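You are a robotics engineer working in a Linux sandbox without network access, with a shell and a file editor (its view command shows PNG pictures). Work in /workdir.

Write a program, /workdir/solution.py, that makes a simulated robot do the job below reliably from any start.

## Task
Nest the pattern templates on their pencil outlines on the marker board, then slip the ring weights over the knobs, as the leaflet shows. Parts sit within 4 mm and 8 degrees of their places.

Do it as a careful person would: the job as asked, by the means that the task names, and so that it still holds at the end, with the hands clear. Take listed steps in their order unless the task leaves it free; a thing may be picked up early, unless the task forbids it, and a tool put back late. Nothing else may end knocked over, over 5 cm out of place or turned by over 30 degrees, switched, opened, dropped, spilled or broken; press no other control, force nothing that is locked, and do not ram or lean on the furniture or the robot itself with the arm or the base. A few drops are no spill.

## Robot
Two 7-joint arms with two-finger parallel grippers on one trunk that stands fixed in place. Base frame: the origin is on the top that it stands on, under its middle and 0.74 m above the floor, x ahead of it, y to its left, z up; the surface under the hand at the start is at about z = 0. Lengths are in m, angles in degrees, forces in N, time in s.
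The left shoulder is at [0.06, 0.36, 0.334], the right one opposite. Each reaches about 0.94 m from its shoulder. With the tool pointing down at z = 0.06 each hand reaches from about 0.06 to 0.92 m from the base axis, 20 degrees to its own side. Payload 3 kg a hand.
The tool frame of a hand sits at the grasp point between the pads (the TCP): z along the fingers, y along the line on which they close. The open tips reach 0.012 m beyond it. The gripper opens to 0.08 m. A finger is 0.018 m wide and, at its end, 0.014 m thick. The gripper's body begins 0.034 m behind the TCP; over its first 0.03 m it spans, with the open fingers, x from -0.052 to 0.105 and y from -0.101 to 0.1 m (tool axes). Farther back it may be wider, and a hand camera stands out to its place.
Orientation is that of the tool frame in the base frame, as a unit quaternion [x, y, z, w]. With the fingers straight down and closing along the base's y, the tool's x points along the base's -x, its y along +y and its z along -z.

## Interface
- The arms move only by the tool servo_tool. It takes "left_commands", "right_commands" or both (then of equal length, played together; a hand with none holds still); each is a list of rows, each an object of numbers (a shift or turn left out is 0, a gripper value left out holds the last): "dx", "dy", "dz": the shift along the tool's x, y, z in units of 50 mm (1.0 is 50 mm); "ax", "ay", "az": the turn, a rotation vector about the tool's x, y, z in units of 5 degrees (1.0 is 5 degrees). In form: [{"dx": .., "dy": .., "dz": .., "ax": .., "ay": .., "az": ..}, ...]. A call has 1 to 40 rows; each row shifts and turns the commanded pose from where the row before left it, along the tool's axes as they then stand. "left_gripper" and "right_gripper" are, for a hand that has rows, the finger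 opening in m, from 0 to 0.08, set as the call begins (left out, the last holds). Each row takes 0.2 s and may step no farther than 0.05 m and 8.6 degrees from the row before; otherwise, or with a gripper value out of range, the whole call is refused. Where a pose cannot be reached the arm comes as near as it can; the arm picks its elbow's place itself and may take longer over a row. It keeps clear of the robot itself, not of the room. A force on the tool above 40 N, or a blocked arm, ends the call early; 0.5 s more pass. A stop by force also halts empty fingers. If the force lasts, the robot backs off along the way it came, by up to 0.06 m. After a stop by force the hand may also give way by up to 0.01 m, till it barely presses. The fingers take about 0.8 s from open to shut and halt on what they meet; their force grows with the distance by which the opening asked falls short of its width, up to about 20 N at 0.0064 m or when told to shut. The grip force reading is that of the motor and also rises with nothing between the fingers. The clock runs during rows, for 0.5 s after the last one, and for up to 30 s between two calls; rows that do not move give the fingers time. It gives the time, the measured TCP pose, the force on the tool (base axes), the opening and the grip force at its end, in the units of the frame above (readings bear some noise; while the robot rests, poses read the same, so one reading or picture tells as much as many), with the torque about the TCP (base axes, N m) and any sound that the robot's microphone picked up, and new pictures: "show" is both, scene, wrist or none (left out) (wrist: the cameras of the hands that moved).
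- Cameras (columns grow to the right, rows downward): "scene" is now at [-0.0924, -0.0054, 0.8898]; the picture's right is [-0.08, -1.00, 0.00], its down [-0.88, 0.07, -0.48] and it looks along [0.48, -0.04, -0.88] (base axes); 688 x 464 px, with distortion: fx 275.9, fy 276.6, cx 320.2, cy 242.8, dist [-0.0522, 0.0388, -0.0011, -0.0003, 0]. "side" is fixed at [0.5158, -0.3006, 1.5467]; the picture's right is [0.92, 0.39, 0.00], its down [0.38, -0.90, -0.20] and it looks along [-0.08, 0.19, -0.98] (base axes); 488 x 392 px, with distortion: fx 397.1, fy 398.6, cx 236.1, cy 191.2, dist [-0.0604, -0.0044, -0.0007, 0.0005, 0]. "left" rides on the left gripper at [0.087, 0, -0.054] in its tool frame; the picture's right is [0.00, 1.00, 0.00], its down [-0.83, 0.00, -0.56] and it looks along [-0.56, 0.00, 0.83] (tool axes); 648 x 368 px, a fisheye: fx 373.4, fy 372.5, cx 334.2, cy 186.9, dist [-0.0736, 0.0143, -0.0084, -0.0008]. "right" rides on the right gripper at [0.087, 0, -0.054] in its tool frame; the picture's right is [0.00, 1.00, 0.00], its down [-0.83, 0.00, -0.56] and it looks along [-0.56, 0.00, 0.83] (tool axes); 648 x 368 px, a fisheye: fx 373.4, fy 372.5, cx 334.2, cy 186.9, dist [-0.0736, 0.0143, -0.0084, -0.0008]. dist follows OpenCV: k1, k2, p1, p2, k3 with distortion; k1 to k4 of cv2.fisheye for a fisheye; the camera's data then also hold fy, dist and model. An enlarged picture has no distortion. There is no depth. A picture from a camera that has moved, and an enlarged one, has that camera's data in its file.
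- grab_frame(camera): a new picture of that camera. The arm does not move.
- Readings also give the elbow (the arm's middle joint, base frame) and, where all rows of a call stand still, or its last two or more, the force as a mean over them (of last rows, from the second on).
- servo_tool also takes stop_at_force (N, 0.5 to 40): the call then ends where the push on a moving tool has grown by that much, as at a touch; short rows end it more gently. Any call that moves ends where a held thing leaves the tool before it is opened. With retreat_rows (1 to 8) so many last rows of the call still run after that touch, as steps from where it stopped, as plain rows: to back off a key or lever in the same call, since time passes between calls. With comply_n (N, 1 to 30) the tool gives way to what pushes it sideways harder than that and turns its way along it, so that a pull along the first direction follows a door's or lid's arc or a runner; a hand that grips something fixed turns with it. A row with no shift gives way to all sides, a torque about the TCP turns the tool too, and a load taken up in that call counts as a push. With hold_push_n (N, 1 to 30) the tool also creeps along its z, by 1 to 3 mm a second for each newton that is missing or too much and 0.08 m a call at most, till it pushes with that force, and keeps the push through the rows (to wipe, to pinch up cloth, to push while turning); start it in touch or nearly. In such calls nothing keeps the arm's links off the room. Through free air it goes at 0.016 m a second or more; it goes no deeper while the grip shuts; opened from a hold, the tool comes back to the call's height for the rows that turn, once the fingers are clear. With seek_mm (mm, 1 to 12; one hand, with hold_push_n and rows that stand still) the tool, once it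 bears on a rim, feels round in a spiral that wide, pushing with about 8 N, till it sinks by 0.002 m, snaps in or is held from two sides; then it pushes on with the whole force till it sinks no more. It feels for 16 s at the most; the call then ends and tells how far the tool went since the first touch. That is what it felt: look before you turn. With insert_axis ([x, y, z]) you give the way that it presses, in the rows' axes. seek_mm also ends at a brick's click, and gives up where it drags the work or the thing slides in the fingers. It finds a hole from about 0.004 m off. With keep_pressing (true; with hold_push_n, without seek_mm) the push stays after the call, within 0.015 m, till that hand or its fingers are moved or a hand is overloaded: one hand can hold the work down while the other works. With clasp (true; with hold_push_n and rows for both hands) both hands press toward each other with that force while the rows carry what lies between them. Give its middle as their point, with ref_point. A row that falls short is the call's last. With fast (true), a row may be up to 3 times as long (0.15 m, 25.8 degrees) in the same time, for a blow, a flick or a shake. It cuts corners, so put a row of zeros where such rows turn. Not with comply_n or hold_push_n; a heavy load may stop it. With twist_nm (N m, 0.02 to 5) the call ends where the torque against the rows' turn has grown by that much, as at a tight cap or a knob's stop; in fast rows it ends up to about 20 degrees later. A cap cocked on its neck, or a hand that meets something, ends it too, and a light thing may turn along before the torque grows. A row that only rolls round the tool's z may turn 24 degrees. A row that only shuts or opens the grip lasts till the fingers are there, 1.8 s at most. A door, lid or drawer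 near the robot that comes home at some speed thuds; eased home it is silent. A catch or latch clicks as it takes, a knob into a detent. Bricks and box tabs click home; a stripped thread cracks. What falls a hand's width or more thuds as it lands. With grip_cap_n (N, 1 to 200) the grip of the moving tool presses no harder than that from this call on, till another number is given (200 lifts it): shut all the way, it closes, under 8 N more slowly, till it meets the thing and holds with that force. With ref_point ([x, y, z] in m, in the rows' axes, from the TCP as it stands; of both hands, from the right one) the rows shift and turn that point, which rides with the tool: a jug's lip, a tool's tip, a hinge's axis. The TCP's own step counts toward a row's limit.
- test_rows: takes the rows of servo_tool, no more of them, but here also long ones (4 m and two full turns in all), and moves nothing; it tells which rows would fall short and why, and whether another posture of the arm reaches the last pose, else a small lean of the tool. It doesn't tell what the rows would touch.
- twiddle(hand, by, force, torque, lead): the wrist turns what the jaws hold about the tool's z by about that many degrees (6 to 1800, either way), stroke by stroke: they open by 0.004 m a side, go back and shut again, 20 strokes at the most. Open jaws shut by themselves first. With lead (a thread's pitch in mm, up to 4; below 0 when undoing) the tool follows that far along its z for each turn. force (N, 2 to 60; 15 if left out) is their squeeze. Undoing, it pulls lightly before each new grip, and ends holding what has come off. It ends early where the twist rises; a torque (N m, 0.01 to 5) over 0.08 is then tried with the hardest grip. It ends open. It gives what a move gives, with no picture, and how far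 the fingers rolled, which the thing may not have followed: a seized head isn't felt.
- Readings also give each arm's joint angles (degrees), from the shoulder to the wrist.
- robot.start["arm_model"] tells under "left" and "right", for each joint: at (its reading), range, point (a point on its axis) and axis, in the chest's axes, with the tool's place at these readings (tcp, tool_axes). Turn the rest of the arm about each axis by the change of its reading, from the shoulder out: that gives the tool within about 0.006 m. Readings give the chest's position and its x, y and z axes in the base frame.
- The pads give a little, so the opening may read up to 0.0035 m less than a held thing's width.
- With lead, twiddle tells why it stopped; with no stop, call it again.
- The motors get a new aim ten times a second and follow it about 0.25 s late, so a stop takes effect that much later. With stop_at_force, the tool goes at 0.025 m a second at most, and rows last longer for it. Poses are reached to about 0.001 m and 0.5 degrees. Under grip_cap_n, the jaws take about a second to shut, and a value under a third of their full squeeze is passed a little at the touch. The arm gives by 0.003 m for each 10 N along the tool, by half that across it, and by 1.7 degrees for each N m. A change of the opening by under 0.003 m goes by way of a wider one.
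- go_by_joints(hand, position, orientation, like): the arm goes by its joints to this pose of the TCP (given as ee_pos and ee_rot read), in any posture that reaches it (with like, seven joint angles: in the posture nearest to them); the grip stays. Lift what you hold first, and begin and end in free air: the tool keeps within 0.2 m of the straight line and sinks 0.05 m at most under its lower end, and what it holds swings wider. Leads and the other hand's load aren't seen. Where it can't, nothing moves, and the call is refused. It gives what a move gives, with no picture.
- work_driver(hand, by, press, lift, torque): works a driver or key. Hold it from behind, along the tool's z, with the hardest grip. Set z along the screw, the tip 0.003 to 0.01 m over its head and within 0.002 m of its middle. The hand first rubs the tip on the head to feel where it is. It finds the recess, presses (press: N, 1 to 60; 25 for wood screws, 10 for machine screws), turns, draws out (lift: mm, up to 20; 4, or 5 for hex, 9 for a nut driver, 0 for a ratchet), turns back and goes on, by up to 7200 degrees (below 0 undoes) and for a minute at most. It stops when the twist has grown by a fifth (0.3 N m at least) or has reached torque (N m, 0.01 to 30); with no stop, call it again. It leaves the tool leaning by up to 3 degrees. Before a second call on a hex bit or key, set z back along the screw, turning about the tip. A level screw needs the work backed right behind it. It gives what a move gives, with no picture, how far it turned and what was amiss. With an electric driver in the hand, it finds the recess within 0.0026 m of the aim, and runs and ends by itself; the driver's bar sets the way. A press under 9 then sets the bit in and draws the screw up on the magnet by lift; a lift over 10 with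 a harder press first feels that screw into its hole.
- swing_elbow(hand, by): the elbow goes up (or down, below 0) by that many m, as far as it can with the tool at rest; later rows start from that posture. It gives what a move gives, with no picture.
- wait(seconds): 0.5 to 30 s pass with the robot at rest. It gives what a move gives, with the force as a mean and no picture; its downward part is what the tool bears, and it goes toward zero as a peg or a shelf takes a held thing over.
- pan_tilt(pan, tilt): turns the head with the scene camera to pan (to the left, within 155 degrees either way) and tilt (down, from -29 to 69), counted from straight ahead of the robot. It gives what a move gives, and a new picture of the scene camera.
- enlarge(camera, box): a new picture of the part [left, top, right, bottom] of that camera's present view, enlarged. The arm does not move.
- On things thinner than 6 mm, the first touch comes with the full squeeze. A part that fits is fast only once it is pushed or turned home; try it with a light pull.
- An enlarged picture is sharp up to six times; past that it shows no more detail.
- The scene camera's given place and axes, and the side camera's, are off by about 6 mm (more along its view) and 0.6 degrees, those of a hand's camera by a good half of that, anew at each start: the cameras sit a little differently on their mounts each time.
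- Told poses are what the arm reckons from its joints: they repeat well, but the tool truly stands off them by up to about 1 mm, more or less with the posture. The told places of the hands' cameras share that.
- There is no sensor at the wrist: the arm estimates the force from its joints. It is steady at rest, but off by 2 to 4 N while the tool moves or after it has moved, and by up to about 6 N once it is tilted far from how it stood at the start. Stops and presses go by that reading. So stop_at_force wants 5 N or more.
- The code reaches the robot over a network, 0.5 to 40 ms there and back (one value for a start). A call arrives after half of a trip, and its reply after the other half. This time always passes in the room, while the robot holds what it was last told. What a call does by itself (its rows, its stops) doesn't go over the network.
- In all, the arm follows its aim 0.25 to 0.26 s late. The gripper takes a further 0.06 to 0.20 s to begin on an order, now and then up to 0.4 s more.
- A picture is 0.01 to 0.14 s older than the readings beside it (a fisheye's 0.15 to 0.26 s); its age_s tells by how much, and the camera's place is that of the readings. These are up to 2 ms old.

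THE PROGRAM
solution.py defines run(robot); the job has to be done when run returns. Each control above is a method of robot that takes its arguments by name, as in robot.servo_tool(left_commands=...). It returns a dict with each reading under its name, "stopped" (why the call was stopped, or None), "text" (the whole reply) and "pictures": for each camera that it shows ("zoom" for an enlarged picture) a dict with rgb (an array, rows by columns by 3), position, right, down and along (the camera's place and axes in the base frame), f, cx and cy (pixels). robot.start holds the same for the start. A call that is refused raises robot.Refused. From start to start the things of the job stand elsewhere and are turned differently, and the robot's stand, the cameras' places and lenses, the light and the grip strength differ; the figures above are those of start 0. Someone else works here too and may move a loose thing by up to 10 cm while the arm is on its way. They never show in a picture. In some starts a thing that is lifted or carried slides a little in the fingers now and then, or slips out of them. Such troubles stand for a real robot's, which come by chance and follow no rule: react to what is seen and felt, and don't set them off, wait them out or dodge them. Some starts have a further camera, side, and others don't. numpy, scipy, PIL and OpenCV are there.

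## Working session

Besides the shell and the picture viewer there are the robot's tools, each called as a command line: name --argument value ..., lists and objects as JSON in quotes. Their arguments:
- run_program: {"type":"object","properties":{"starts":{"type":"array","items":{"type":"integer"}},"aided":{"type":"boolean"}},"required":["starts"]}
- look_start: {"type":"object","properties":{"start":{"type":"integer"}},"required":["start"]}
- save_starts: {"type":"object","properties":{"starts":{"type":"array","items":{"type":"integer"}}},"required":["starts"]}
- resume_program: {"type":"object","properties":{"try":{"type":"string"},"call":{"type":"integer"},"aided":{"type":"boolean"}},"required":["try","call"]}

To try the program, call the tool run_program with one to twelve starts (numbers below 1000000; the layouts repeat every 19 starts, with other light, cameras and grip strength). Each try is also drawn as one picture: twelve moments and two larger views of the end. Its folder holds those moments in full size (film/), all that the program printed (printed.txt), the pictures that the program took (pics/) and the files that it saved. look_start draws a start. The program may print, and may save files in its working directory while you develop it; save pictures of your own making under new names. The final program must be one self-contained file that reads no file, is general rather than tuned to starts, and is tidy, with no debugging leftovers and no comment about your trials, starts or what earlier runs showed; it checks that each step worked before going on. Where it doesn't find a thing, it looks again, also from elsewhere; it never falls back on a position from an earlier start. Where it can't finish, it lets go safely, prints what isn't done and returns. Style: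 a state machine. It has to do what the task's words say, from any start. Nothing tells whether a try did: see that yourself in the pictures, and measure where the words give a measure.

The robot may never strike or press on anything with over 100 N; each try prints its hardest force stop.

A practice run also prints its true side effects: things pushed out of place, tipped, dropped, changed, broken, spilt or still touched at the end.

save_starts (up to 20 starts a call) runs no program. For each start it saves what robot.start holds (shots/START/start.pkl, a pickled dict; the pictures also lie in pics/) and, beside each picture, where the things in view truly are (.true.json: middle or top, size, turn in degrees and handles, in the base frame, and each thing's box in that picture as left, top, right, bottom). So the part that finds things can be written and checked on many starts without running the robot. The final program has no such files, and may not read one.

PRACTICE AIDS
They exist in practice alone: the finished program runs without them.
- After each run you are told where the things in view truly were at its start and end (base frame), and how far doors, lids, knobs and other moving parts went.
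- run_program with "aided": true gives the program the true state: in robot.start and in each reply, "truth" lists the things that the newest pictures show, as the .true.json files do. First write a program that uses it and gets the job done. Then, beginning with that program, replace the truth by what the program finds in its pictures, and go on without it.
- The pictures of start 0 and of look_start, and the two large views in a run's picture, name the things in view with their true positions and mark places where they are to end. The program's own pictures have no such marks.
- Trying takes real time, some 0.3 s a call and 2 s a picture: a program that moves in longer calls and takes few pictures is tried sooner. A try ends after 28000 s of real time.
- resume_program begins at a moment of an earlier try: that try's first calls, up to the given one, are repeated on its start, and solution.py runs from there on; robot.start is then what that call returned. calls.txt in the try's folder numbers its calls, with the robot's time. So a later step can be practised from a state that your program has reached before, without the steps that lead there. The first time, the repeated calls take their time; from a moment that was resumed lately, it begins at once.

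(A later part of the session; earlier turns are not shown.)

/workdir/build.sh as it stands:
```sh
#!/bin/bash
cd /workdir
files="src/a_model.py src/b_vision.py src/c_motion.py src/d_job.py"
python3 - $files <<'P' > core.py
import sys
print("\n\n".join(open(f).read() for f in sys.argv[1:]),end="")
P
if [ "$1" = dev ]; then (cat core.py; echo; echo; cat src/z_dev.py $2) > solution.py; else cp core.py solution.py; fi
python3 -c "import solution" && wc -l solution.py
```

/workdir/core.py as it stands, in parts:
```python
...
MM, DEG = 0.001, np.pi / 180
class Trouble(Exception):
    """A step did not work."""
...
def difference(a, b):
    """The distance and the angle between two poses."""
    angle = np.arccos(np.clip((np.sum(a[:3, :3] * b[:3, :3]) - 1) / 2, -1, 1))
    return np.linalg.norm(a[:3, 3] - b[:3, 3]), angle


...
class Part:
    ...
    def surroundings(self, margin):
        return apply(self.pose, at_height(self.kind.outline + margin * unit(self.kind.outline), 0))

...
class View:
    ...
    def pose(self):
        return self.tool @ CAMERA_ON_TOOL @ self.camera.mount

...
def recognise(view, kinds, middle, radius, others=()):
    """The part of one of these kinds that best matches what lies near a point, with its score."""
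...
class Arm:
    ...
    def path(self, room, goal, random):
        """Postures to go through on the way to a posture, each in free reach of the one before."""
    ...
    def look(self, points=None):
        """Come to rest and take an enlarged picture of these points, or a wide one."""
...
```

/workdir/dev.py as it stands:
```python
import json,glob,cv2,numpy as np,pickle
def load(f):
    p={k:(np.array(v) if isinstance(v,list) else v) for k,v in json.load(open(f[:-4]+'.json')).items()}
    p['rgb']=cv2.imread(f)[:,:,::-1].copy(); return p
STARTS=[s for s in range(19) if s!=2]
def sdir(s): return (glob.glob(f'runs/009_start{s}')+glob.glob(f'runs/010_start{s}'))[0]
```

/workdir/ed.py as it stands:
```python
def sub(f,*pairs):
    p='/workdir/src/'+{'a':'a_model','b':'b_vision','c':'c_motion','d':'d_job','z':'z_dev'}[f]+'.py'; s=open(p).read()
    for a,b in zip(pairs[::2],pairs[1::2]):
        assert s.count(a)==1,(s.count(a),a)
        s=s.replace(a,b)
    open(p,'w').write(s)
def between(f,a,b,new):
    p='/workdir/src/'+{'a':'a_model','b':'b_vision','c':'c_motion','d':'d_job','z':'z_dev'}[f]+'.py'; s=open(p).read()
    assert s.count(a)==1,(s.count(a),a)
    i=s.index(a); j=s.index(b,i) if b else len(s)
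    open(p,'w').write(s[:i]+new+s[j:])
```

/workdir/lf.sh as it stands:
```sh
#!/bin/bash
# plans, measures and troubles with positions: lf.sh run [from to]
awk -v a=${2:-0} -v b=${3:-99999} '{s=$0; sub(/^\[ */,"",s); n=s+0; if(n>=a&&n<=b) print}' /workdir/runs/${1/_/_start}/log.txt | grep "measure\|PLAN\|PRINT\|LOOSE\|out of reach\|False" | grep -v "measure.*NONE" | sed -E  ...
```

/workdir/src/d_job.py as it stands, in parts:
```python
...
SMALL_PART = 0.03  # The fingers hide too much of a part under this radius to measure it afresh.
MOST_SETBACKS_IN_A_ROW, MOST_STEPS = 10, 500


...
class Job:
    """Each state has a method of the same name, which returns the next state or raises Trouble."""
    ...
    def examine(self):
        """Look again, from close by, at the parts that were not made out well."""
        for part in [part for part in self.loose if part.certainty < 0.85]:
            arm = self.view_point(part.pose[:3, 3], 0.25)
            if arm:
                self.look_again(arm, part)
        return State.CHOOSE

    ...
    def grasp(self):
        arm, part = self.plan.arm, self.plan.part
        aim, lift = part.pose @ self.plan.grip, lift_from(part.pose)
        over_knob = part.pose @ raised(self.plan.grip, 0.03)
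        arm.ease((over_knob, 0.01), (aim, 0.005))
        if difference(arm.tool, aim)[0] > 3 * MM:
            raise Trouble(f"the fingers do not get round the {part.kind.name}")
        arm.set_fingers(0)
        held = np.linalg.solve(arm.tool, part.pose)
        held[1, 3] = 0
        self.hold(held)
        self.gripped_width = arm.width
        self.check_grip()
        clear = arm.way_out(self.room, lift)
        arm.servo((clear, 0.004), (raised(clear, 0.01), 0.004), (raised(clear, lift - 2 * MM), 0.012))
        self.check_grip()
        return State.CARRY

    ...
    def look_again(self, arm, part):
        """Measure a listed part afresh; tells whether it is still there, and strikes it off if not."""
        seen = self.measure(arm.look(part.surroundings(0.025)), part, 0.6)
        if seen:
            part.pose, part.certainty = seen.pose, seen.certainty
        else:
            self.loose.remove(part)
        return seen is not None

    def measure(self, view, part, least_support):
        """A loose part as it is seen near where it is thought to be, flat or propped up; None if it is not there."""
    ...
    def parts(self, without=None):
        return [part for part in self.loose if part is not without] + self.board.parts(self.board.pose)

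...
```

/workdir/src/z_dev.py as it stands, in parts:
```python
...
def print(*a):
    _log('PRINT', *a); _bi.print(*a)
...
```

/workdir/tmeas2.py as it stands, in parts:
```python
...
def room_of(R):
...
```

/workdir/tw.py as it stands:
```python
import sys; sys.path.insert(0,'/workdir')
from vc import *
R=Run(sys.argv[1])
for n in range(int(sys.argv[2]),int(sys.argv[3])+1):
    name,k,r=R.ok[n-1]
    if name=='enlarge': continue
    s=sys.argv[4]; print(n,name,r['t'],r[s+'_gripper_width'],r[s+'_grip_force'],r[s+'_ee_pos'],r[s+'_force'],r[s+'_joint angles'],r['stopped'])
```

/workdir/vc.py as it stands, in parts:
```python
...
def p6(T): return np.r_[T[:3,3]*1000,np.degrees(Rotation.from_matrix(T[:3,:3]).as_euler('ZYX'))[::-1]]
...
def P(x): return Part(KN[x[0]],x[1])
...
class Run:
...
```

```bash
cd /workdir && for r in 023_43 023_40 023_44; do echo == $r; ./lf.sh $r | grep -B4 -A8 "PRINT [A-Z_]*:" ; done
```

```text
== 023_43
390 measure v390 ring weight [1.0] face 1.0 c 1.0 at [118.3 584.8 -0.] [-0. 0. 1.8]
403 PLAN ring weight left cost 4.1 lean -12 from [397.5 720.3 -0.] to [306.0 91.0] slot [-22. 22. -22. 141. -12. 15. 78.]
409 measure v409 ring weight [1.0] face 1.0 c 1.0 at [396.5 719. -0.] [-0. -0. 0.]
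414 go_by_joints stopped (left hand): the held thing left the tool
414 PRINT CARRY: the left arm  (stopped (left hand): the held thing left the tool
431 measure v431 ring weight [1.0] face 1.0 c 1.0 at [415.1 442.6 6.] [0. 0. 0.]
435 measure v435 placket [0.9, 0.7] face 1.0 c 0.8 at [433.8 211.8 3.6] [0.0 0.3 -92.5]
435 LOOSE 2 ['ring', 'ring']
439 PLAN ring weight left cost 0.8 lean 12 from [415.1 442.6 6.] to [306.5 91.3] slot [2. 9. -14. 154. -0. 28. -11.]
443 measure v443 ring weight [0.9] face 1.0 c 0.9 at [414.9 442.2 6.] [0. 0. 0.]
455 PLAN ring weight right cost 22.8 lean 47 from [201.9 -374.1 -0.] to [236.6 -394.1] DRAG [84. 4. -75. 170. -25. 53. -10.]
462 measure v462 ring weight [1.0] face 1.0 c 1.0 at [204.0 -376.4 0.] [-0. -0. 0.]
464 PRINT DRAG: the right arm  (stopped in row 13 (right hand): the force on the tool changed by as much as was asked
483 measure v483 ring weight [0.9] face 1.0 c 0.9 at [232.5 -392.6 -0.] [0. -0. 0.]
483 LOOSE 1 ['ring']
487 PLAN ring weight right cost 6.3 lean 47 from [232.5 -392.6 -0.] to [348.4 -112.5] SPARE [3. 5. 1. 166. -23. 55. -5.]
492 measure v492 ring weight [1.0] face 1.0 c 1.0 at [234.1 -395.1 0.] [0. -0. 0.]
499 PLAN ring weight right cost 0.6 lean 12 from [348.4 -112.5 6.] to [374.4 203.1] slot [40. 11. 1. 151. 0. 30. 1.]
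503 measure v503 ring weight [1.0] face 1.0 c 1.0 at [349.5 -113.1 6.] [-0. 0. 10.]
521 PRINT All parts are in place.
== 023_40
108 PLAN pocket flap left cost 2.3 lean 22 from [311.1 472.3 6.] to [223.3 -8.6] slot [25. 1. -46. 164. -12. 36. -11.]
114 measure v114 pocket flap [1.0, 0.4] face 1.0 c 1.0 at [311.8 471.4 6.] [0. -0. 89.6]
131 PLAN vent gusset right cost 1.3 lean 12 from [508.6 -362.7 0.] to [253.7 187.1] slot [4. 17. -5. 139. 11. 35. 15.]
138 measure v138 vent gusset [0.95, 0.0] face 1.0 c 0.9 at [507.8 -364.4 0.] [-0. 0. 174.1]
145 PRINT SET_DOWN: the vent gusset has shifted in the fingers
160 PLAN vent gusset right cost 0.8 lean 0 from [577.7 -349.5 0.] to [252.2 186.7] slot [1. 22. -0. 133. 0. 24. -29.]
165 measure v165 vent gusset [0.94, 0.2] face 1.0 c 0.9 at [577.0 -349.1 0.] [0. -0. -34.2]
181 PLAN vent gusset left cost 1.6 lean 12 from [215.5 -202.5 6.] to [255.3 -67.0] slot [41. 35. 31. 120. -10. 31. 95.]
189 measure v189 vent gusset [0.92, 0.0] face 1.0 c 0.9 at [214.9 -201.5 6.] [-0. -0. 8.2]
205 PLAN diamond gusset left cost 2.2 lean 32 from [114.8 -98.0 0.] to [252.9 60.1] slot [52. 22. 23. 136. 36. 40. 42.]
209 measure v209 diamond gusset [1.0] face 1.0 c 1.0 at [115.7 -96.4 -0.] [0. 0. 57.8]
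224 PLAN pocket flap left cost 3.8 lean 40 from [224.1 472.8 6.] to [283.4 128.6] slot [14. 3. -40. 165. -12. 52. -7.]
228 measure v228 pocket flap [1.0, 0.4] face 1.0 c 1.0 at [224.8 471.3 6.] [0. -0. -90.2]
--
251 measure v251 pocket flap [1.0, 0.5] face 1.0 c 1.0 at [224.3 317.7 6.] [-0. -0. 89.6]
258 PLAN pocket flap left cost 1.5 lean 12 from [360.8 440.9 6.] to [282.1 -8.2] slot [-17. 2. 1. 164. 12. 25. 14.]
262 measure v262 pocket flap [1.0, 0.5] face 1.0 c 1.0 at [360.9 441.5 6.] [0. 0. 89.7]
276 PLAN zip guard right cost 1.5 lean 12 from [511.6 -205.2 0.] to [343.6 -31.1] slot [26. 18. -7. 139. 33. 26. 60.]
284 PRINT APPROACH: the zip guard is not where it was
305 measure v305 zip guard [1.0, 0.2] face 1.0 c 1.0 at [519.9 -290.5 0.] [-0. 0. 178.5]
309 LOOSE 9 ['cuff', 'plac', 'ring', 'ring', 'ring', 'ring', 'ring', 'slee', 'zip ']
312 measure v312 ring weight [1.0] face 1.0 c 1.0 at [81. -202.4 -0.] [-0. -0. 0.]
316 PLAN zip guard right cost 0.5 lean 0 from [519.9 -290.5 0.] to [345.8 -30.5] slot [9. 17. 0. 144. 0. 20. -90.]
321 measure v321 zip guard [1.0, 0.1] face 1.0 c 1.0 at [520.4 -292.3 -0.] [0. 0. 178.5]
336 PLAN cuff right cost 1.1 lean 22 from [317.5 -221.8 6.] to [343.4 106.3] slot [39. 3. -10. 160. -0. 38. -2.]
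340 measure v340 cuff [1.0, 0.8] face 1.0 c 1.0 at [317.9 -222.0 6.] [-0. -0. -89.6]
354 PLAN sleeve tab right cost 0.6 lean 12 from [407.4 -372.6 6.] to [398.1 -18.9] slot [2. 6. -4. 157. -0. 28. -2.]
--
378 measure v378 placket [1.0, 0.7] face 1.0 c 1.0 at [407.0 -217.9 6.] [-0. -0. -89.5]
396 PLAN ring weight left cost 1.2 lean 22 from [402.6 351.8 6.] to [222.1 127.9] slot [-1. 10. 2. 151. 0. 41. 1.]
402 measure v402 ring weight [0.9] face 1.0 c 0.9 at [403.8 351.5 6.] [0. 0. 0.]
405 servo_tool stopped in row 7 (left hand): the held thing left the tool
405 PRINT GRASP: the left arm  (stopped in row 7 (left hand): the held thing left the tool
423 measure v423 ring weight [0.9] face 1.0 c 0.9 at [399.7 350.1 6.] [0. 0. 0.]
429 LOOSE 5 ['ring', 'ring', 'ring', 'ring', 'ring']
433 PLAN ring weight left cost 1.2 lean 22 from [399.7 350.1 6.] to [222.2 129.5] slot [-1. 10. 3. 152. 0. 41. 1.]
437 measure v437 ring weight [0.9] face 1.0 c 0.9 at [400.4 350.0 6.] [0. 0. 0.]
449 PLAN ring weight left cost 0.8 lean 12 from [513.1 347.5 -0.] to [221.4 -8.3] slot [2. 18. -2. 141. 23. 30. 40.]
456 measure v456 ring weight [1.0] face 1.0 c 1.0 at [513.9 347.4 -0.] [-0. 0. 0.]
470 PLAN ring weight left cost 1.3 lean 12 from [471. 424.1 -0.] to [284.2 128.7] slot [-2. 15. -6. 145. -0. 33. -8.]
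475 measure v475 ring weight [0.8] face 1.0 c 0.8 at [471.3 423.8 -0.] [0. 0. 0.]
== 023_44
84 measure v84 vent gusset [0.93, 0.0] face 1.0 c 0.9 at [343.4 -309.2 6.] [-0. 0. 43.6]
86 measure v86 ring weight [1.0] face 1.0 c 1.0 at [497.4 -427.2 -0.] [0. 0. 0.]
88 LOOSE 16 ['cuff', 'diam', 'plac', 'pock', 'pock', 'pock', 'pock', 'ring', 'ring', 'ring', 'ring', 'ring', 'slee', 'vent', 'vent', 'zip ']
88 PLAN pocket flap left cost 2.0 lean 22 from [362.0 521.6 6.] to [265.0 178.2] slot [-3. 7. -20. 157. -35. 31. -31.]
92 PRINT APPROACH: the pocket flap is not where it was
106 measure v106 pocket flap [1.0, 0.4] face 1.0 c 1.0 at [390.6 511.7 6.] [0. -0. 90.1]
118 LOOSE 16 ['cuff', 'diam', 'plac', 'pock', 'pock', 'pock', 'pock', 'ring', 'ring', 'ring', 'ring', 'ring', 'slee', 'vent', 'vent', 'zip ']
118 PLAN pocket flap left cost 1.8 lean 22 from [390.6 511.7 6.] to [265.0 178.2] slot [-18. 9. -2. 153. -34. 35. -29.]
122 measure v122 pocket flap [1.0, 0.4] face 0.9 c 1.0 at [390.1 512.0 6.] [0. -0. 90.0]
136 PLAN pocket flap left cost 2.2 lean 22 from [362.5 367.7 6.] to [259.4 41.5] slot [7. 3. -13. 162. 35. 33. 22.]
140 measure v140 pocket flap [1.0, 0.4] face 0.9 c 1.0 at [361.4 367.9 6.] [-0. -0. -89.9]
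155 PLAN vent gusset right cost 2.3 lean 32 from [343.4 -309.2 6.] to [298.1 235.6] slot [12. 6. -8. 156. 22. 48. 11.]
162 measure v162 vent gusset [0.93, 0.0] face 1.0 c 0.9 at [343.0 -308.6 6.] [-0. -0. 43.6]
--
406 PLAN ring weight left cost 0.5 lean 0 from [590.3 443.7 -0.] to [320.2 38.8] slot [-9. 25. -0. 129. -0. 25. -119.]
411 measure v411 ring weight [0.9] face 1.0 c 0.9 at [590.1 443.2 -0.] [0. -0. 0.]
425 PLAN ring weight left cost 2.9 lean 32 from [427.9 652.0 -0.] to [386.6 150.6] slot [-22. 21. -9. 136. -48. 40. -39.]
430 measure v430 ring weight [1.0] face 1.0 c 1.0 at [427.9 652.3 -0.] [0. 0. 0.]
437 PRINT SET_DOWN: the ring weight has shifted in the fingers
447 PLAN ring weight left cost 0.3 lean 12 from [428.8 441.0 6.] to [386.5 150.3] slot [-10. 11. -2. 152. -0. 30. -2.]
451 measure v451 ring weight [0.9] face 1.0 c 0.9 at [429.9 441.1 6.] [0. 0. 60.]
469 PRINT All parts are in place.
```

```bash
cd /workdir && python3 tw.py 023_43 460 467 right; python3 tw.py 023_40 139 146 right;  python3 tw.py 023_44 431 438 left; python3 vc.py 023_43 462 492 023_40 145 023_44 437
```

```text
460 go_by_joints 718.4 0.0518 0.0 [0.2238, -0.3993, 0.0764] [2.6, 2.5, 1.6] [79.4, 3.4, -71.0, 170.3, -25.5, 53.1, -8.9] None
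461 wait 719.4 0.0518 0.0 [0.2241, -0.3992, 0.0765] [2.2, 2.1, 1.7] [79.4, 3.3, -70.9, 170.2, -25.5, 53.1, -8.9] None
463 servo_tool 722.9 0.0517 0.0 [0.2262, -0.4005, 0.0242] [3.5, 2.8, 5.6] [63.3, 24.4, -45.0, 167.6, -2.4, 38.5, -23.5] None
464 servo_tool 726.3 0.0518 0.0 [0.2579, -0.4187, 0.0244] [2.6, 1.6, 0.8] [60.5, 27.6, -46.7, 163.2, -3.1, 39.7, -27.4] stopped in row 13 (right hand): the force on the tool changed by as much as was asked; the commanded pose now lies on the row's line, as far along as the tool got
465 wait 727.8 0.0518 0.1 [0.2579, -0.4187, 0.0244] [2.9, 1.5, 1.1] [60.6, 27.6, -46.7, 163.3, -3.1, 39.7, -27.4] None
466 wait 729.3 0.0518 0.0 [0.2579, -0.4187, 0.0244] [2.8, 1.5, 1.1] [60.6, 27.6, -46.7, 163.3, -3.1, 39.7, -27.4] None
467 servo_tool 732.0 0.0518 0.1 [0.2571, -0.4188, 0.0772] [3.4, 0.6, 0.8] [75.5, 11.7, -68.3, 165.9, -19.1, 51.2, -18.7] None
139 servo_tool 201.8 0.0203 0.0 [0.5082, -0.3644, 0.0208] [-1.6, 0.6, 1.7] [2.9, 25.6, -3.4, 137.3, 13.8, 28.7, 12.6] None
140 servo_tool 203.4 0.0092 33.9 [0.5081, -0.3644, 0.0208] [-1.7, 0.5, 1.5] [2.9, 25.6, -3.4, 137.3, 13.8, 28.7, 12.6] None
141 servo_tool 205.5 0.0086 33.6 [0.5078, -0.3641, 0.0736] [-1.9, -0.2, 0.9] [4.0, 17.1, -5.0, 139.2, 11.2, 35.2, 14.8] None
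142 go_by_joints 208.6 0.0084 34.5 [0.2684, -0.0517, 0.0748] [-0.3, 1.1, 0.4] [46.2, 7.8, 9.4, 155.8, -31.9, 24.3, -39.6] None
143 go_by_joints 212.5 0.0084 33.9 [0.2535, 0.187, 0.0737] [1.6, -0.6, 2.1] [67.8, 27.7, 2.1, 128.5, -4.7, 11.6, -175.5] None
144 wait 213.6 0.0084 33.6 [0.2534, 0.187, 0.0737] [1.4, -0.6, 1.9] [67.8, 27.7, 2.1, 128.5, -4.7, 11.6, -175.4] None
146 wait 215.2 0.0084 33.8 [0.2534, 0.187, 0.0737] [1.4, -0.8, 1.9] [67.8, 27.7, 2.1, 128.5, -4.7, 11.6, -175.4] None
431 servo_tool 675.3 0.0521 0.1 [0.4282, 0.6527, 0.0171] [2.4, -0.6, -1.3] [-21.3, 29.6, -10.6, 132.5, -50.6, 35.0, -34.6] None
432 servo_tool 676.9 0.0406 24.8 [0.4281, 0.6527, 0.0171] [3.4, -0.1, -0.9] [-21.3, 29.6, -10.6, 132.5, -50.6, 35.0, -34.5] None
433 servo_tool 679.0 0.0406 25.1 [0.4286, 0.6531, 0.0698] [1.9, 2.3, -1.8] [-21.7, 21.2, -9.7, 135.3, -47.3, 39.7, -39.7] None
434 go_by_joints 680.5 0.0406 25.0 [0.4526, 0.452, 0.0751] [1.2, 2.6, -2.5] [-2.3, 14.9, -2.7, 143.5, -42.2, 44.5, -29.0] None
435 go_by_joints 682.3 0.0403 24.1 [0.3862, 0.1503, 0.0699] [0.1, 1.2, -2.2] [31.0, 19.6, 1.6, 135.2, -0.5, 57.1, 0.3] None
436 wait 683.4 0.0403 24.4 [0.3869, 0.1508, 0.0696] [1.9, 0.1, -2.7] [31.0, 19.6, 1.5, 135.1, -0.6, 57.1, 0.3] None
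438 wait 684.9 0.0403 24.3 [0.3869, 0.1509, 0.0696] [2.2, 0.4, -2.4] [31.0, 19.6, 1.5, 135.1, -0.6, 57.1, 0.3] None
462 part 1.0 54 54 [ 204.03 -376.45    0.     -0.     -0.      0.  ]
492 part 1.0 80 80 [ 234.12 -395.13    0.      0.     -0.      0.  ]
145 part 0.09 7 35 [253.5  187.34  52.9   -0.07  -0.3   89.22]
437 part 0.41 25 54 [386.24 151.16  52.47  -0.19  -0.07  17.44]
```

View /tmp/a.png

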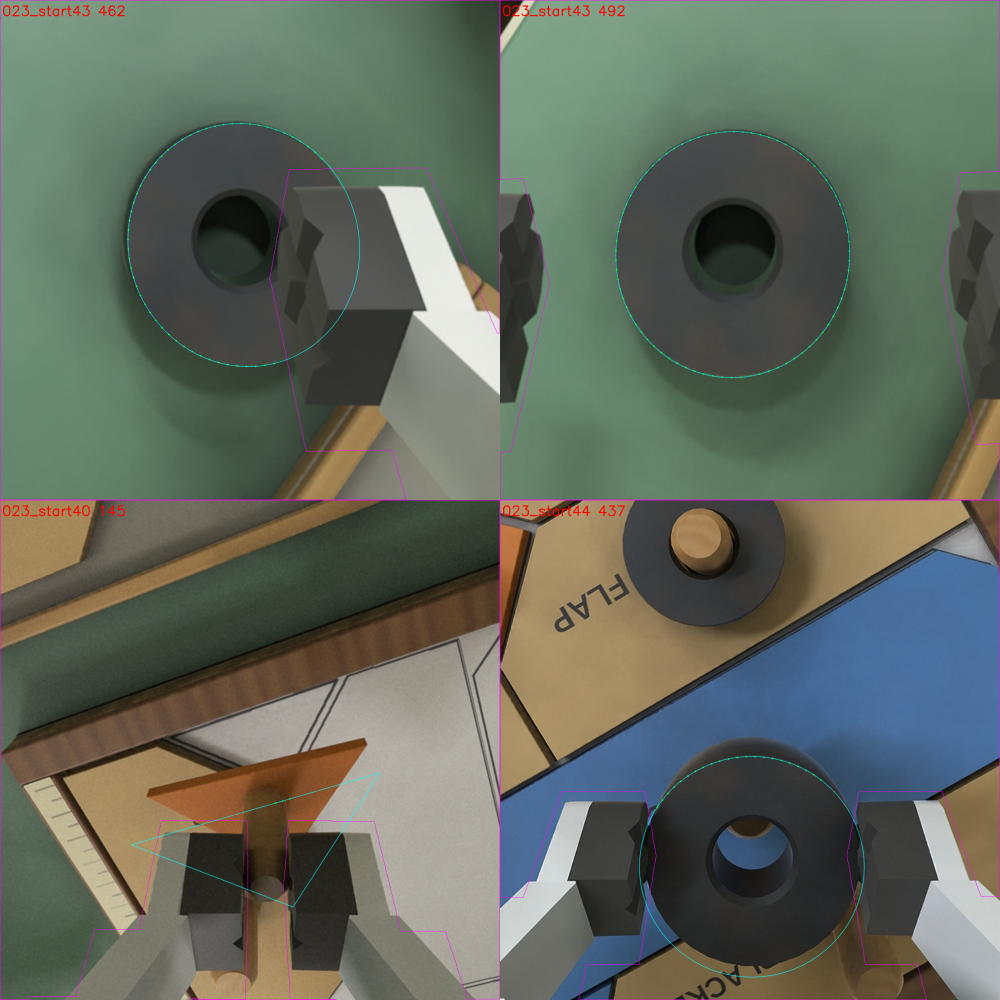

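```bash
cd /workdir && cat > /tmp/e1.py <<'EOF'
import sys; sys.path.insert(0,'/workdir')
from ed import *
sub('d','''        seen = self.measure(arm.look(part.surroundings(0.025)), part, 0.6)
        if seen:
''','''        seen = self.measure(arm.look(part.surroundings(0.025)), part, 0.6)
        if seen and seen.certainty < SURE:
            view, others = arm.look(seen.surroundings(0.06)), self.parts(without=part)
            part.pose = (recognise(view, [part.kind], seen.pose[:2, 3], part.kind.radius / 2, others)[1] or seen).pose
            seen = self.measure(view, part, seen.certainty + 0.08) or seen
        if seen:
''','''        for part in [part for part in self.loose if part.certainty < 0.85]:''','''        for part in [part for part in self.loose if part.certainty < SURE]:''',
'''MOST_SETBACKS_IN_A_ROW, MOST_STEPS = 10, 500
''','''SURE = 0.85  # With less of its edges seen, a long part may be measured end for end or shifted along itself.
MOST_SETBACKS_IN_A_ROW, MOST_STEPS = 10, 500
''','''        if difference(arm.tool, aim)[0] > 3 * MM:
            raise Trouble(f"the fingers do not get round''','''        if difference(arm.tool, aim)[0] > 3 * MM:
            self.loose.remove(part)
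            raise Trouble(f"the fingers do not get round''')
EOF
python3 /tmp/e1.py && ./build.sh dev && cat > /tmp/t1.py <<'EOF'
import sys; sys.path.insert(0,'/workdir')
from vc import *
from tmeas2 import room_of
import types
R=Run('023_38'); room,b=room_of(R)
for n in (322,329,352,360,383,608):
    cs=[c for c in R.cases if c['n']==n and c['what']=='part']; c=cs[0]
    others=[P(x) for x in c['args'][3]]; p=P(c['args'][0]); v=R.view(c)
    J=types.SimpleNamespace(parts=lambda without=None:others,board=b,room=room,loose=[p]); J.measure=lambda *a:Job.measure(J,*a)
    arm=types.SimpleNamespace(look=lambda *a:v)
    print(n,Job.look_again(J,arm,p),round(p.certainty,2),p6(p.pose))
EOF
python3 /tmp/t1.py
```

```text
1949 solution.py
322 True 1.0 [ 447.72 -316.25    6.     -0.      0.    -90.25]
329 True 1.0 [ 447.8  -316.32    6.     -0.      0.    -90.31]
352 True 1.0 [ 446.68 -316.26    6.      0.     -0.    -90.31]
360 True 1.0 [ 446.4  -316.16    6.     -0.      0.    -90.34]
383 True 1.0 [ 446.14 -316.37    6.     -0.      0.    -90.34]
608 True 1.0 [ 445.08 -316.28    6.      0.     -0.    -90.39]
```

```bash
cd /workdir && cat src/c_motion.py
```

```text
# ------------------------------------------------------------------------------ the arms, the room

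UPPER_ARM, FOREARM, ELBOW_OFFSET = 0.316, 0.384, 0.0825
WRIST_TO_TOOL = np.array([-0.088, 0, 0.207])
JOINT_OFFSETS = {3: (ELBOW_OFFSET, 0, UPPER_ARM), 4: (-ELBOW_OFFSET, 0, FOREARM), 6: WRIST_TO_TOOL}
COLUMN_RADIUS, COLUMN_OFFSET = 0.096, np.array([5 * MM, -7.5 * MM])
SHOULDER_HUBS, HUB_RADIUS = np.array([(0, 0.07, 0), (0, -0.07, 0)]), 0.07
WIDE_OPEN = 0.08
GRIP_GAP, TRAVEL_GAP = 2 * MM, 9 * MM
KNOB_TOP_Z = PAPER_Z + FLAP.height
CARRY_Z = KNOB_TOP_Z + 14 * MM
TOUCH_FORCE = 10


def spheres_along(*rods):
    """Spheres, as rows of x, y, z and radius, that fill rods given by their two ends and radius."""
    return np.vstack([np.linspace((*a, r), (*b, r), 1 + int(np.ceil(np.linalg.norm(np.subtract(a, b)) / r)))
                      for a, b, r in rods])


def carried(poses, spheres):
    centres = apply(poses, spheres[:, :3])
    return np.concatenate([centres, np.broadcast_to(spheres[:, 3:], centres.shape[:-1] + (1,))], -1)


LINKS = {
    1: spheres_along(((0, 0.04, 0.07), (0, 0, 0.17), 0.06)),
    2: spheres_along(((0, 0, 0.216), (0, 0, 0.256), 0.06), ((0.0825, 0.02, 0.316), (0.0825, 0.06, 0.316), 0.06)),
    3: spheres_along(((0, -0.02, 0), (0, -0.06, 0), 0.06), ((-0.0825, 0, 0.06), (-0.0825, 0, 0.1), 0.062)),
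    4: spheres_along(((0, 0, -0.22), (0, 0.04, -0.185), 0.06), ((0, 0.08, -0.13), (0, 0.095, -0.06), 0.042),
                     ((0, 0.055, 0), (0, 0.075, 0), 0.062)),
    5: spheres_along(((0, 0, 0), (-0.04, 0, 0), 0.052), ((-0.08, 0, 0.01), (-0.08, 0, -0.035), 0.055)),
}
HAND_BODY = spheres_along(
    *(((x, -0.092, -0.048), (x, 0.092, -0.048), 0.013) for x in (-0.008, 0.008)),
    ((0, -0.078, -0.072), (0, 0.078, -0.072), 0.028), ((0, -0.075, -0.095), (0, 0.075, -0.095), 0.032),
    ((0, -0.07, -0.13), (0, 0.07, -0.13), 0.037), ((0, 0, -0.13), (0, 0, -0.16), 0.048),
    *(((-0.043, y, -0.061), (-0.043, y, -0.08), 0.013) for y in (-0.007, 0.007)),
    ((0.03, 0, -0.1), (0.08, 0, -0.078), 0.013), ((0.094, -0.002, -0.072), (0.094, 0.002, -0.072), 0.021))
HAND_BOUNDS = spheres_along(((0.01, -0.03, -0.06), (0.01, 0.03, -0.06), 0.105))


def hand_spheres(width):
    rods = [rod for x, s in product((-0.0055, 0.0055), (-1, 1)) for rod in (
        ((x, s * (width / 2 + 0.004), 0.006), (x, s * (width / 2 + 0.011), 0.006), 0.004),
        ((x, s * (width / 2 + 0.009), -0.002), (x, s * (width / 2 + 0.021), -0.028), 0.006))]
    return np.vstack([HAND_BODY, spheres_along(*rods)])


def part_spheres(kind):
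    """Spheres that fill a part's plate."""
    border = border_points(kind.outline[::1 + len(kind.outline) // 20], 9 * MM)[0]
    points = np.vstack([border, 0.7 * border[::2], 0.35 * border[::3]])
    return at_height(at_height(points, 2 * MM), 2 * MM)


def outside_both(a, b):
    """The distance from a body that is the overlap of two, from the distances along their normals."""
    return np.hypot(np.maximum(a, 0), np.maximum(b, 0)) + np.minimum(np.maximum(a, b), 0)


def easiest_route(nodes, effort, free):
    """The nodes that lead from the first to the second by free legs, or None."""
    cleared = set()
    for liking_for_short_legs in np.linspace(1, 5, 500):
        route, before = [1], dijkstra(effort ** liking_for_short_legs, indices=0, return_predecessors=True)[1]
        while route[0] > 0:
            route.insert(0, before[route[0]])
        if route[0] < 0:
            break
        for a, b in zip(route, route[1:]):
            if (a, b) not in cleared and not free(nodes[a], nodes[b]):
                effort[a, b] = effort[b, a] = np.inf
                break
            cleared.add((a, b))
        else:
            return nodes[route[1:]]
    return None


class Room:
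    """What the arms keep clear of. The table stands in a corner, with a side table to its right."""
    CELL, CORNER, SHAPE = 1.5 * MM, np.array([-0.25, -1.0]), (1334, 800)

    def __init__(self, table, half_size, leaflet, trays):
        self.table, self.half_size, self.leaflet, self.trays = table, half_size, leaflet, trays
        self.layers = {}

    def table_outline(self):
        return apply(self.table, at_height(rectangle(*self.half_size), 0))[:, :2]

    def leaflet_corners(self):
        ridge = [(LEAFLET_HEIGHT / np.tan(LEAFLET_SLOPE), y, LEAFLET_HEIGHT) for y in LEAFLET_FOOT[1:3, 1]]
        return apply(self.leaflet, np.vstack([at_height(LEAFLET_FOOT, 0), ridge]))

    def rims(self, board):
        """For the board and each tray: its outer and inner outline, and the heights of its rim and its floor."""
        frame = (apply(board, at_height(outline, 0))[:, :2] for outline in (BOARD_OUTSIDE, BOARD_INSIDE))
        return [(*frame, FRAME_Z, PAPER_Z)] + [
            (tray, tray + unit(tray.mean(0) - tray) * TRAY_RIM_WIDTH * np.sqrt(2), TRAY_RIM_Z, TRAY_FLOOR_Z)
            for tray in self.trays]

    def surfaces(self, board, parts):
        """The outlines and heights of what a part may lie on, each before those that it covers."""
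        surfaces = [(part.plate()[:, :2], part.plate()[:, 2].mean()) for part in parts if part.kind is not RING]
        for outer, inner, rim, floor in self.rims(board):
            surfaces += [(inner, floor), (outer, rim)]
        return surfaces

    def floor(self, board, point, parts=()):
        """The height of the surface under a point."""
        return next((z for outline, z in self.surfaces(board, parts) if distance_outside(outline, [point])[0] < 2 * MM), 0.0)

    def lies_across_edge(self, board, part, others):
        edges = np.vstack([border_points(outline, 4 * MM)[0] for outline, _ in self.surfaces(board, others)])
        return distance_outside(part.plate()[:, :2], edges).min() < -2.5 * MM

    def furnish(self, board, parts):
        """Map, for each height, the distance to the things on the table that are so high."""
        shapes = []
        for outer, inner, rim, floor in self.rims(board):
            shapes += [([outer, inner], rim), ([outer], floor)]
        for part in parts:
            plate, handle = part.plate(), part.handle()
            hull = cv2.convexHull(handle[:, :2].astype(np.float32))[:, 0]
            shapes += [([plate], plate[:, 2].mean()), ([hull], handle[:, 2].max())]
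        masks = {}
        for outlines, height in shapes:
            mask = masks.setdefault(round(height, 3), np.ones(self.SHAPE, np.uint8))
            corners = [np.round((o[:, :2] - self.CORNER) / self.CELL * 16).astype(np.int32) for o in outlines]
            cv2.fillPoly(mask, corners, 0, shift=4)
        self.layers = {z: self.CELL * cv2.distanceTransform(mask, cv2.DIST_L2, 5) for z, mask in masks.items()}

    def fixtures_gap(self, points):
        """The distance from the walls, the side table's things, the leaflet and the camera post."""
        x, y, z = np.moveaxis(apply(np.linalg.inv(self.table), points), -1, 0)
        gaps = [self.half_size[0] - x, self.half_size[1] - y, outside_both(y + self.half_size[1] + 0.04, z - 0.15)]
        x, y, z = np.moveaxis(apply(np.linalg.inv(self.leaflet), points), -1, 0)
        face = np.maximum(z * np.cos(LEAFLET_SLOPE) - x * np.sin(LEAFLET_SLOPE), z - LEAFLET_HEIGHT)
        gaps.append(outside_both(face, np.abs(y) - LEAFLET_FOOT[0, 1]))
        x, y, z = np.moveaxis(points, -1, 0)
        clamp = np.minimum(outside_both(np.abs(x) - 0.08, np.abs(y) - 0.026), np.hypot(x, y) - 0.048)
        gaps += [outside_both(clamp, z - 0.112), np.hypot(np.maximum(x, 0), y) - 0.025]
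        return np.min(gaps, 0) - 4 * MM

    def gap(self, spheres, headroom):
        """How far each sphere stays from all things but those that it passes over by the headroom."""
        points, radii = spheres[..., :3], spheres[..., 3]
        gaps = self.fixtures_gap(points)
        low = points[..., 2] - radii < max(self.layers, default=0) + headroom
        z, lowest = points[low, 2], (points[..., 2] - radii)[low]
        column, row = np.clip(np.round((points[low, :2] - self.CORNER) / self.CELL).astype(int),
                              0, np.array(self.SHAPE[::-1]) - 1).T
        nearest = np.where(lowest < headroom, np.minimum(gaps[low], z), gaps[low])
        for height, distances in self.layers.items():
            distance = np.hypot(distances[row, column], np.maximum(z - height, 0))
            nearest = np.where(lowest < height + headroom, np.minimum(nearest, distance), nearest)
        gaps[low] = nearest
        return gaps - radii


class Arm:
    """One arm: its kinematics, its last readings and its simple moves."""

    def __init__(self, robot, side):
        model = robot.start["arm_model"][side]
        self.robot, self.side = robot, side
        self.shoulder = np.array(robot.start["chest position"]) + model["point"][0]
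        self.column = self.shoulder[:2] + COLUMN_OFFSET * (1, np.sign(self.shoulder[1]))
        self.mirror = np.sign(model["axis"][0][2])
        self.signs = np.where(np.arange(7) % 2, 1, self.mirror)
        self.lowest, self.highest = np.radians(model["range"]).T
        self.camera = Camera(robot.start["pictures"][side])
        self.other = None
        self.load = np.zeros((0, 4))
        self.unreached = []
        self.note(robot.start)
        self.parking, self.commanded = self.posture, self.tool

    def frames(self, postures):
        frames, frame = [], make_pose(np.eye(3), self.shoulder)
        for joint, angles in enumerate((postures * self.signs).T):
            frame = frame @ make_pose(rot(2 - joint % 2, angles), JOINT_OFFSETS.get(joint, (0, 0, 0)))
            frames.append(frame)
        return frames

    def solve(self, tools, rolls, flipped):
        """The joint angles for tool poses, given the last joint and the wrist's side; NaN if there are none."""
        wrist = tools[..., :3, :3] @ rot(2, -rolls * self.mirror)
        reach = tools[..., :3, 3] - wrist @ WRIST_TO_TOOL - self.shoulder
        upper, fore = np.hypot(UPPER_ARM, ELBOW_OFFSET), np.hypot(FOREARM, ELBOW_OFFSET)
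        with np.errstate(invalid="ignore", divide="ignore"):
            elbow = (np.arccos((np.sum(reach ** 2, -1) - upper ** 2 - fore ** 2) / (2 * upper * fore))
                     + np.arctan2(ELBOW_OFFSET, UPPER_ARM) + np.arctan2(ELBOW_OFFSET, FOREARM))
            across = ELBOW_OFFSET * (np.cos(elbow) - 1) - UPPER_ARM * np.sin(elbow)
            along = ELBOW_OFFSET * np.sin(elbow) + UPPER_ARM * np.cos(elbow) + FOREARM
            x, y, z = np.moveaxis(np.einsum("...ji,...j->...i", wrist, reach), -1, 0)
            twist = np.arcsin(-y / across)
            twist = np.where(flipped, np.copysign(np.pi, twist) - twist, twist)
            bend = (np.arctan2(across * np.cos(twist), along) - np.arctan2(x, z) + np.pi / 2) % (2 * np.pi) - np.pi / 2
            ball = wrist @ rot(1, -bend) @ rot(2, -twist) @ rot(1, -elbow)
            way = np.copysign(1, -ball[..., 2, 0])
            angles = (np.arctan2(way * ball[..., 1, 2], way * ball[..., 0, 2]), way * np.arccos(ball[..., 2, 2]),
                      np.arctan2(way * ball[..., 2, 1], -way * ball[..., 2, 0]), elbow, twist, bend, rolls * self.mirror)
        return np.stack(np.broadcast_arrays(*angles), -1) * self.signs

    def strain(self, postures):
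        """How awkward postures are; infinite at the limits of the joints."""
        spare = np.minimum(postures - self.lowest, self.highest - postures)
        strain = np.sum(ramp(spare, 25 * DEG, 3 * DEG) ** 2, -1) + np.abs(postures[..., [2, 4]]) @ (0.7, 0.5)
        strain += 4 * ramp(np.abs(postures[..., 4]), 60 * DEG, 120 * DEG) + 4 * np.sin(postures[..., 1:3]).prod(-1) ** 2
        strain += 2 * ramp(postures[..., 3], 166 * DEG, 170 * DEG) + 3 * ramp(postures[..., 3], 58 * DEG, 42 * DEG)
        strain += 3 * ramp(postures[..., 5], 8 * DEG, -15 * DEG)
        for posture in self.unreached:
            strain += 3 * ramp(np.linalg.norm(postures - posture, axis=-1), 45 * DEG, 0)
        return np.where((spare > 3 * DEG).all(-1), strain, np.inf)

    def bodies(self, postures):
        """The spheres of the links, and the poses of the tool."""
        frames = self.frames(postures)
        links = [carried(frames[joint], spheres * (1, self.mirror, 1, 1)) for joint, spheres in LINKS.items()]
        return np.concatenate(links, -2), frames[-1]

    def gaps(self, room, spheres, headroom, own_column=True):
        """How far each sphere stays from the room, the columns and the parked other arm."""
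        points, distances = spheres[..., :3], []
        for arm in [self.other, self][:1 + own_column]:
            off_axis = np.linalg.norm(points[..., :2] - arm.column, axis=-1)
            radius = COLUMN_RADIUS + (arm is not self) * np.where(points[..., 2] > 0.2, 0.05, 0.01)
            distances.append(outside_both(off_axis - radius, points[..., 2] - 0.5))
        links, tool = self.other.bodies(self.other.parking)
        other = np.vstack([links, carried(tool, HAND_BOUNDS)])
        distances.append((cdist(points.reshape(-1, 3), other[:, :3]) - other[:, 3] - 0.02).min(1).reshape(off_axis.shape))
        return np.minimum(room.gap(spheres, headroom), np.min(distances, 0) - spheres[..., 3])

    def link_gaps(self, room, postures):
        """How far each sphere of the links stays from all things, the arm's own shoulder among them."""
        links, forearm = self.bodies(postures)[0], slice(-len(LINKS[4]) - len(LINKS[5]), None)
        gaps = self.gaps(room, links, TRAVEL_GAP, own_column=False)
        hubs = apply(self.frames(postures)[0], SHOULDER_HUBS)
        from_hubs = np.linalg.norm(links[:, forearm, None, :3] - hubs[:, None], axis=-1).min(-1)
        gaps[:, forearm] = np.minimum(gaps[:, forearm], from_hubs - links[:, forearm, 3] - HUB_RADIUS)
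        return gaps

    def travel_gaps(self, room, postures):
        """The centres of all spheres of the arm and its load in these postures, and their gaps."""
        links, tools = self.bodies(postures)
        hand = carried(tools, np.vstack([hand_spheres(self.width), self.load]))
        spheres = np.hstack([hand, links])
        gaps = np.hstack([self.gaps(room, hand, TRAVEL_GAP), self.link_gaps(room, postures)])
        return spheres[..., :3], np.minimum(gaps, spheres[..., 2] - spheres[..., 3] - KNOB_TOP_Z)

    def best_postures(self, room, tools, width, lift=0.0):
        """For each tool pose, the cost of coming down to it by the lift, and the posture to begin in."""
        costs, postures = np.full(len(tools), np.inf), np.zeros((len(tools), 7))
        gaps = np.min([self.gaps(room, carried(raised(tools, height), hand_spheres(width)), GRIP_GAP).min(1)
                       for height in {0.0, lift}], 0)
        toward = np.einsum("nji,nj->ni", tools[:, :3, :3], self.shoulder - tools[:, :3, 3])
        rolls = np.arange(0, 360, 7.5) * DEG - self.mirror * np.arctan2(toward[:, 1], toward[:, 0])[:, None]
        rolls = (rolls - self.lowest[6]) % (2 * np.pi) + self.lowest[6]
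        index, roll, flipped = np.nonzero(np.broadcast_to(gaps[:, None, None] > GRIP_GAP, rolls.shape + (2,)))
        down, up = (self.solve(raised(tools[index], height), rolls[index, roll], flipped) for height in (0.0, lift))
        strain = np.maximum(self.strain(down), self.strain(up))
        keep = (strain < 10) & (np.abs(up - down)[:, 3:].max(1) < 30 * DEG)
        if keep.any():
            index, down, up = index[keep], down[keep], up[keep]
            link_gaps = np.min([self.link_gaps(room, end).min(1) for end in (down, up)], 0)
            cost = strain[keep] + 2 * ramp(gaps[index], 0.02, GRIP_GAP) ** 2 + 3 * ramp(link_gaps, 0.05, 0.01) ** 2
            cost[link_gaps < 0.01] = np.inf
            worst_first = np.argsort(-cost)
            costs[index[worst_first]], postures[index[worst_first]] = cost[worst_first], up[worst_first]
        return costs, postures

    def path(self, room, goal, random):
        """Postures to go through on the way to a posture, each in free reach of the one before."""
        ends = np.array([self.posture, goal])
        (end_points, end_gaps), end_tools = self.travel_gaps(room, ends), self.frames(ends)[-1]

        def free(a, b):
            postures = np.linspace(a, b, 2 + int(np.abs(b - a) @ (0.7, 0.7, 0.5, 0.5, 0.3, 0.3, 0.15) / 0.012))
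            tools = self.frames(postures)[-1]
            swerve = np.linalg.norm(tools[:, :3, 3] - np.linspace(*tools[[0, -1], :3, 3], len(tools)), axis=1)
            tips = (tools[:, 2, :3] @ end_tools[:, 2, :3].T).max(1).min() < np.cos(20 * DEG)
            if swerve.max() > 0.12 or (tips and len(self.load)):
                return False
            points, gaps = self.travel_gaps(room, postures)
            near_end = 1 - ramp(np.linalg.norm(points[:, None] - end_points, axis=-1), 0, 0.1) ** 2
            return (gaps > TRAVEL_GAP - (near_end * np.maximum(TRAVEL_GAP + MM - end_gaps, 0)).max(1)).all()

        if free(*ends):
            return [goal]
        for _ in range(3):
            nodes = np.vstack([ends, self.stopovers(room, ends, random)])
            heights = self.frames(nodes)[-1][:, 2, 3] * (len(self.load) > 0)
            effort = cdist(nodes, nodes, w=(1, 1, 0.6, 1, 0.5, 0.5, 0.3)) + 0.15 + 4 * (heights + heights[:, None])
            route = easiest_route(nodes, effort, free)
            if route is not None:
                return route
        raise Trouble(f"no free way for the {self.side} arm")

    def stopovers(self, room, ends, random, count=200):
        """Free postures between two others, and close to each."""
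        tools, shares = self.frames(ends)[-1], random.random((count, 1))
        turns = random.uniform(-np.pi, np.pi, count) * random.choice((0.25, 1), count)
        vias = make_pose(rot(2, turns) @ tools[np.arange(count) % 2, :3, :3], tools[0, :3, 3] * shares + tools[1, :3, 3] * (1 - shares))
        vias[:, :3, 3] += np.c_[random.normal(0, 0.09, (count, 2)), random.exponential(0.02 if len(self.load) else 0.05, count)]
        vias = np.vstack([vias] + [raised(tools, height) for height in (0.02, 0.07, 0.15, 0.25)])
        costs, postures = self.best_postures(room, vias, self.width)
        jolted = np.repeat(ends, 40, 0) + random.normal(0, 1, (80, 7)) * random.uniform(2, 10, (80, 1)) * DEG
        nodes = np.vstack([postures[np.isfinite(costs)], jolted[np.isfinite(self.strain(jolted))]])
        return nodes[self.travel_gaps(room, nodes)[1].min(1) > TRAVEL_GAP]

    def droop(self, tools):
        """How far the load hangs under the height that it is carried at, at the most, in these tool poses."""
        spheres = carried(tools, self.load)
        return np.max(CARRY_Z - spheres[..., 2] + spheres[..., 3], initial=0.0)

    def way_out(self, room, lift):
        """The nearest pose, just off the table, from which the load rises clear of anything that overhangs it."""
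        steps = np.vstack([circle(distance, 12) for distance in (0, 0.01, 0.02, 0.03, 0.04)])
        tools = np.array([flat_pose(*step, 2 * MM) @ self.tool for step in steps])
        rises = self.gaps(room, carried(raised(tools, lift), self.load), 0).min(1) > 0
        slides = np.minimum(room.gap(carried(tools, self.load), 0).min(1),
                            self.gaps(room, carried(tools, hand_spheres(self.width)), 0).min(1)) > 0
        return tools[0 if rises[0] else np.argmax(rises & slides)]

    def note(self, reply):
        self.posture = np.radians(reply[self.side + "_joint angles"])
        self.tool = make_pose(Rotation.from_quat(reply[self.side + "_ee_rot"]).as_matrix(), reply[self.side + "_ee_pos"])
        self.width = reply[self.side + "_gripper_width"]

    def note_move(self, reply, goal):
        """Take the readings after a move; tells why it fell short, if it did."""
        self.note(reply)
        distance, angle = difference(self.tool, goal)
        reason = reply["stopped"] or ("out of reach" if distance > 5 * MM or angle > 3 * DEG else None)
        self.commanded = self.tool if reason or "out of reach" in reply["text"] else goal
        return reason

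    def check_arrival(self, reply, goal):
        reason = self.note_move(reply, goal)
        if reason:
            raise Trouble(f"the {self.side} arm did not finish its move ({reason})")

    def go(self, posture, splits=3):
        """Go to a posture by the joints; a way that is refused is tried in halves."""
        goal = self.frames(posture)[-1]
        try:
            reply = self.robot.go_by_joints(hand=self.side, position=goal[:3, 3].tolist(), like=np.degrees(posture).tolist(),
                                            orientation=Rotation.from_matrix(goal[:3, :3]).as_quat().tolist())
        except self.robot.Refused:
            if not splits:
                raise
            for stop in ((self.posture + posture) / 2, posture):
                self.go(stop, splits - 1)
        else:
            self.check_arrival(reply, goal)

    def rows(self, legs):
        """Servo rows in straight lines through poses, each given with the longest step toward it."""
        rows, pose = [], self.commanded
        for goal, step in legs:
            distance, angle = difference(pose, goal)
            count = int(np.clip(np.ceil(max(distance, 0.15 * angle) / step), 1, 40 // len(legs)))
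            turn = Rotation.from_matrix(pose[:3, :3].T @ goal[:3, :3]).as_rotvec() / count
            for done in range(count):
                shift = (goal - pose)[:3, 3] @ pose[:3, :3] @ Rotation.from_rotvec(turn * done).as_matrix() / count
                rows.append(dict(zip(("dx", "dy", "dz", "ax", "ay", "az"), np.r_[shift / 0.05, turn / DEG / 5].tolist())))
            pose = goal
        return {self.side + "_commands": rows}

    def servo(self, *legs, **options):
        self.check_arrival(self.robot.servo_tool(**self.rows(legs), **options), legs[-1][0])

    def ease(self, *legs):
        """Go slowly through poses, as far as the arm reaches or until there is a light touch."""
        self.note_move(self.robot.servo_tool(**self.rows(legs), stop_at_force=TOUCH_FORCE), legs[-1][0])

    def made_good(self, aim, share=1.0):
        """The pose to command for a share of the way to an aim, given how the arm now stands off its command."""
        change = np.linalg.solve(self.tool, aim)
        turn = Rotation.from_rotvec(share * Rotation.from_matrix(change[:3, :3]).as_rotvec())
        return self.commanded @ make_pose(turn.as_matrix(), share * change[:3, 3])

    def set_fingers(self, width):
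        still = {self.side + "_commands": [{"dx": 0.0}] * 3, self.side + "_gripper": float(width)}
        self.note(self.robot.servo_tool(**still))

    def rest(self, seconds=0.5):
        self.note(self.robot.wait(seconds=seconds))

    def look(self, points=None):
        """Come to rest and take an enlarged picture of these points, or a wide one."""
        self.rest()
        camera = self.camera
        box = (camera.wide_box() if points is None else
               camera.box_around(apply(np.linalg.inv(self.tool @ CAMERA_ON_TOOL @ camera.mount), points)))
        return View(self.robot.enlarge(camera=self.side, box=box)["pictures"]["zoom"], camera, self.tool[:3, 3], self.width)
```

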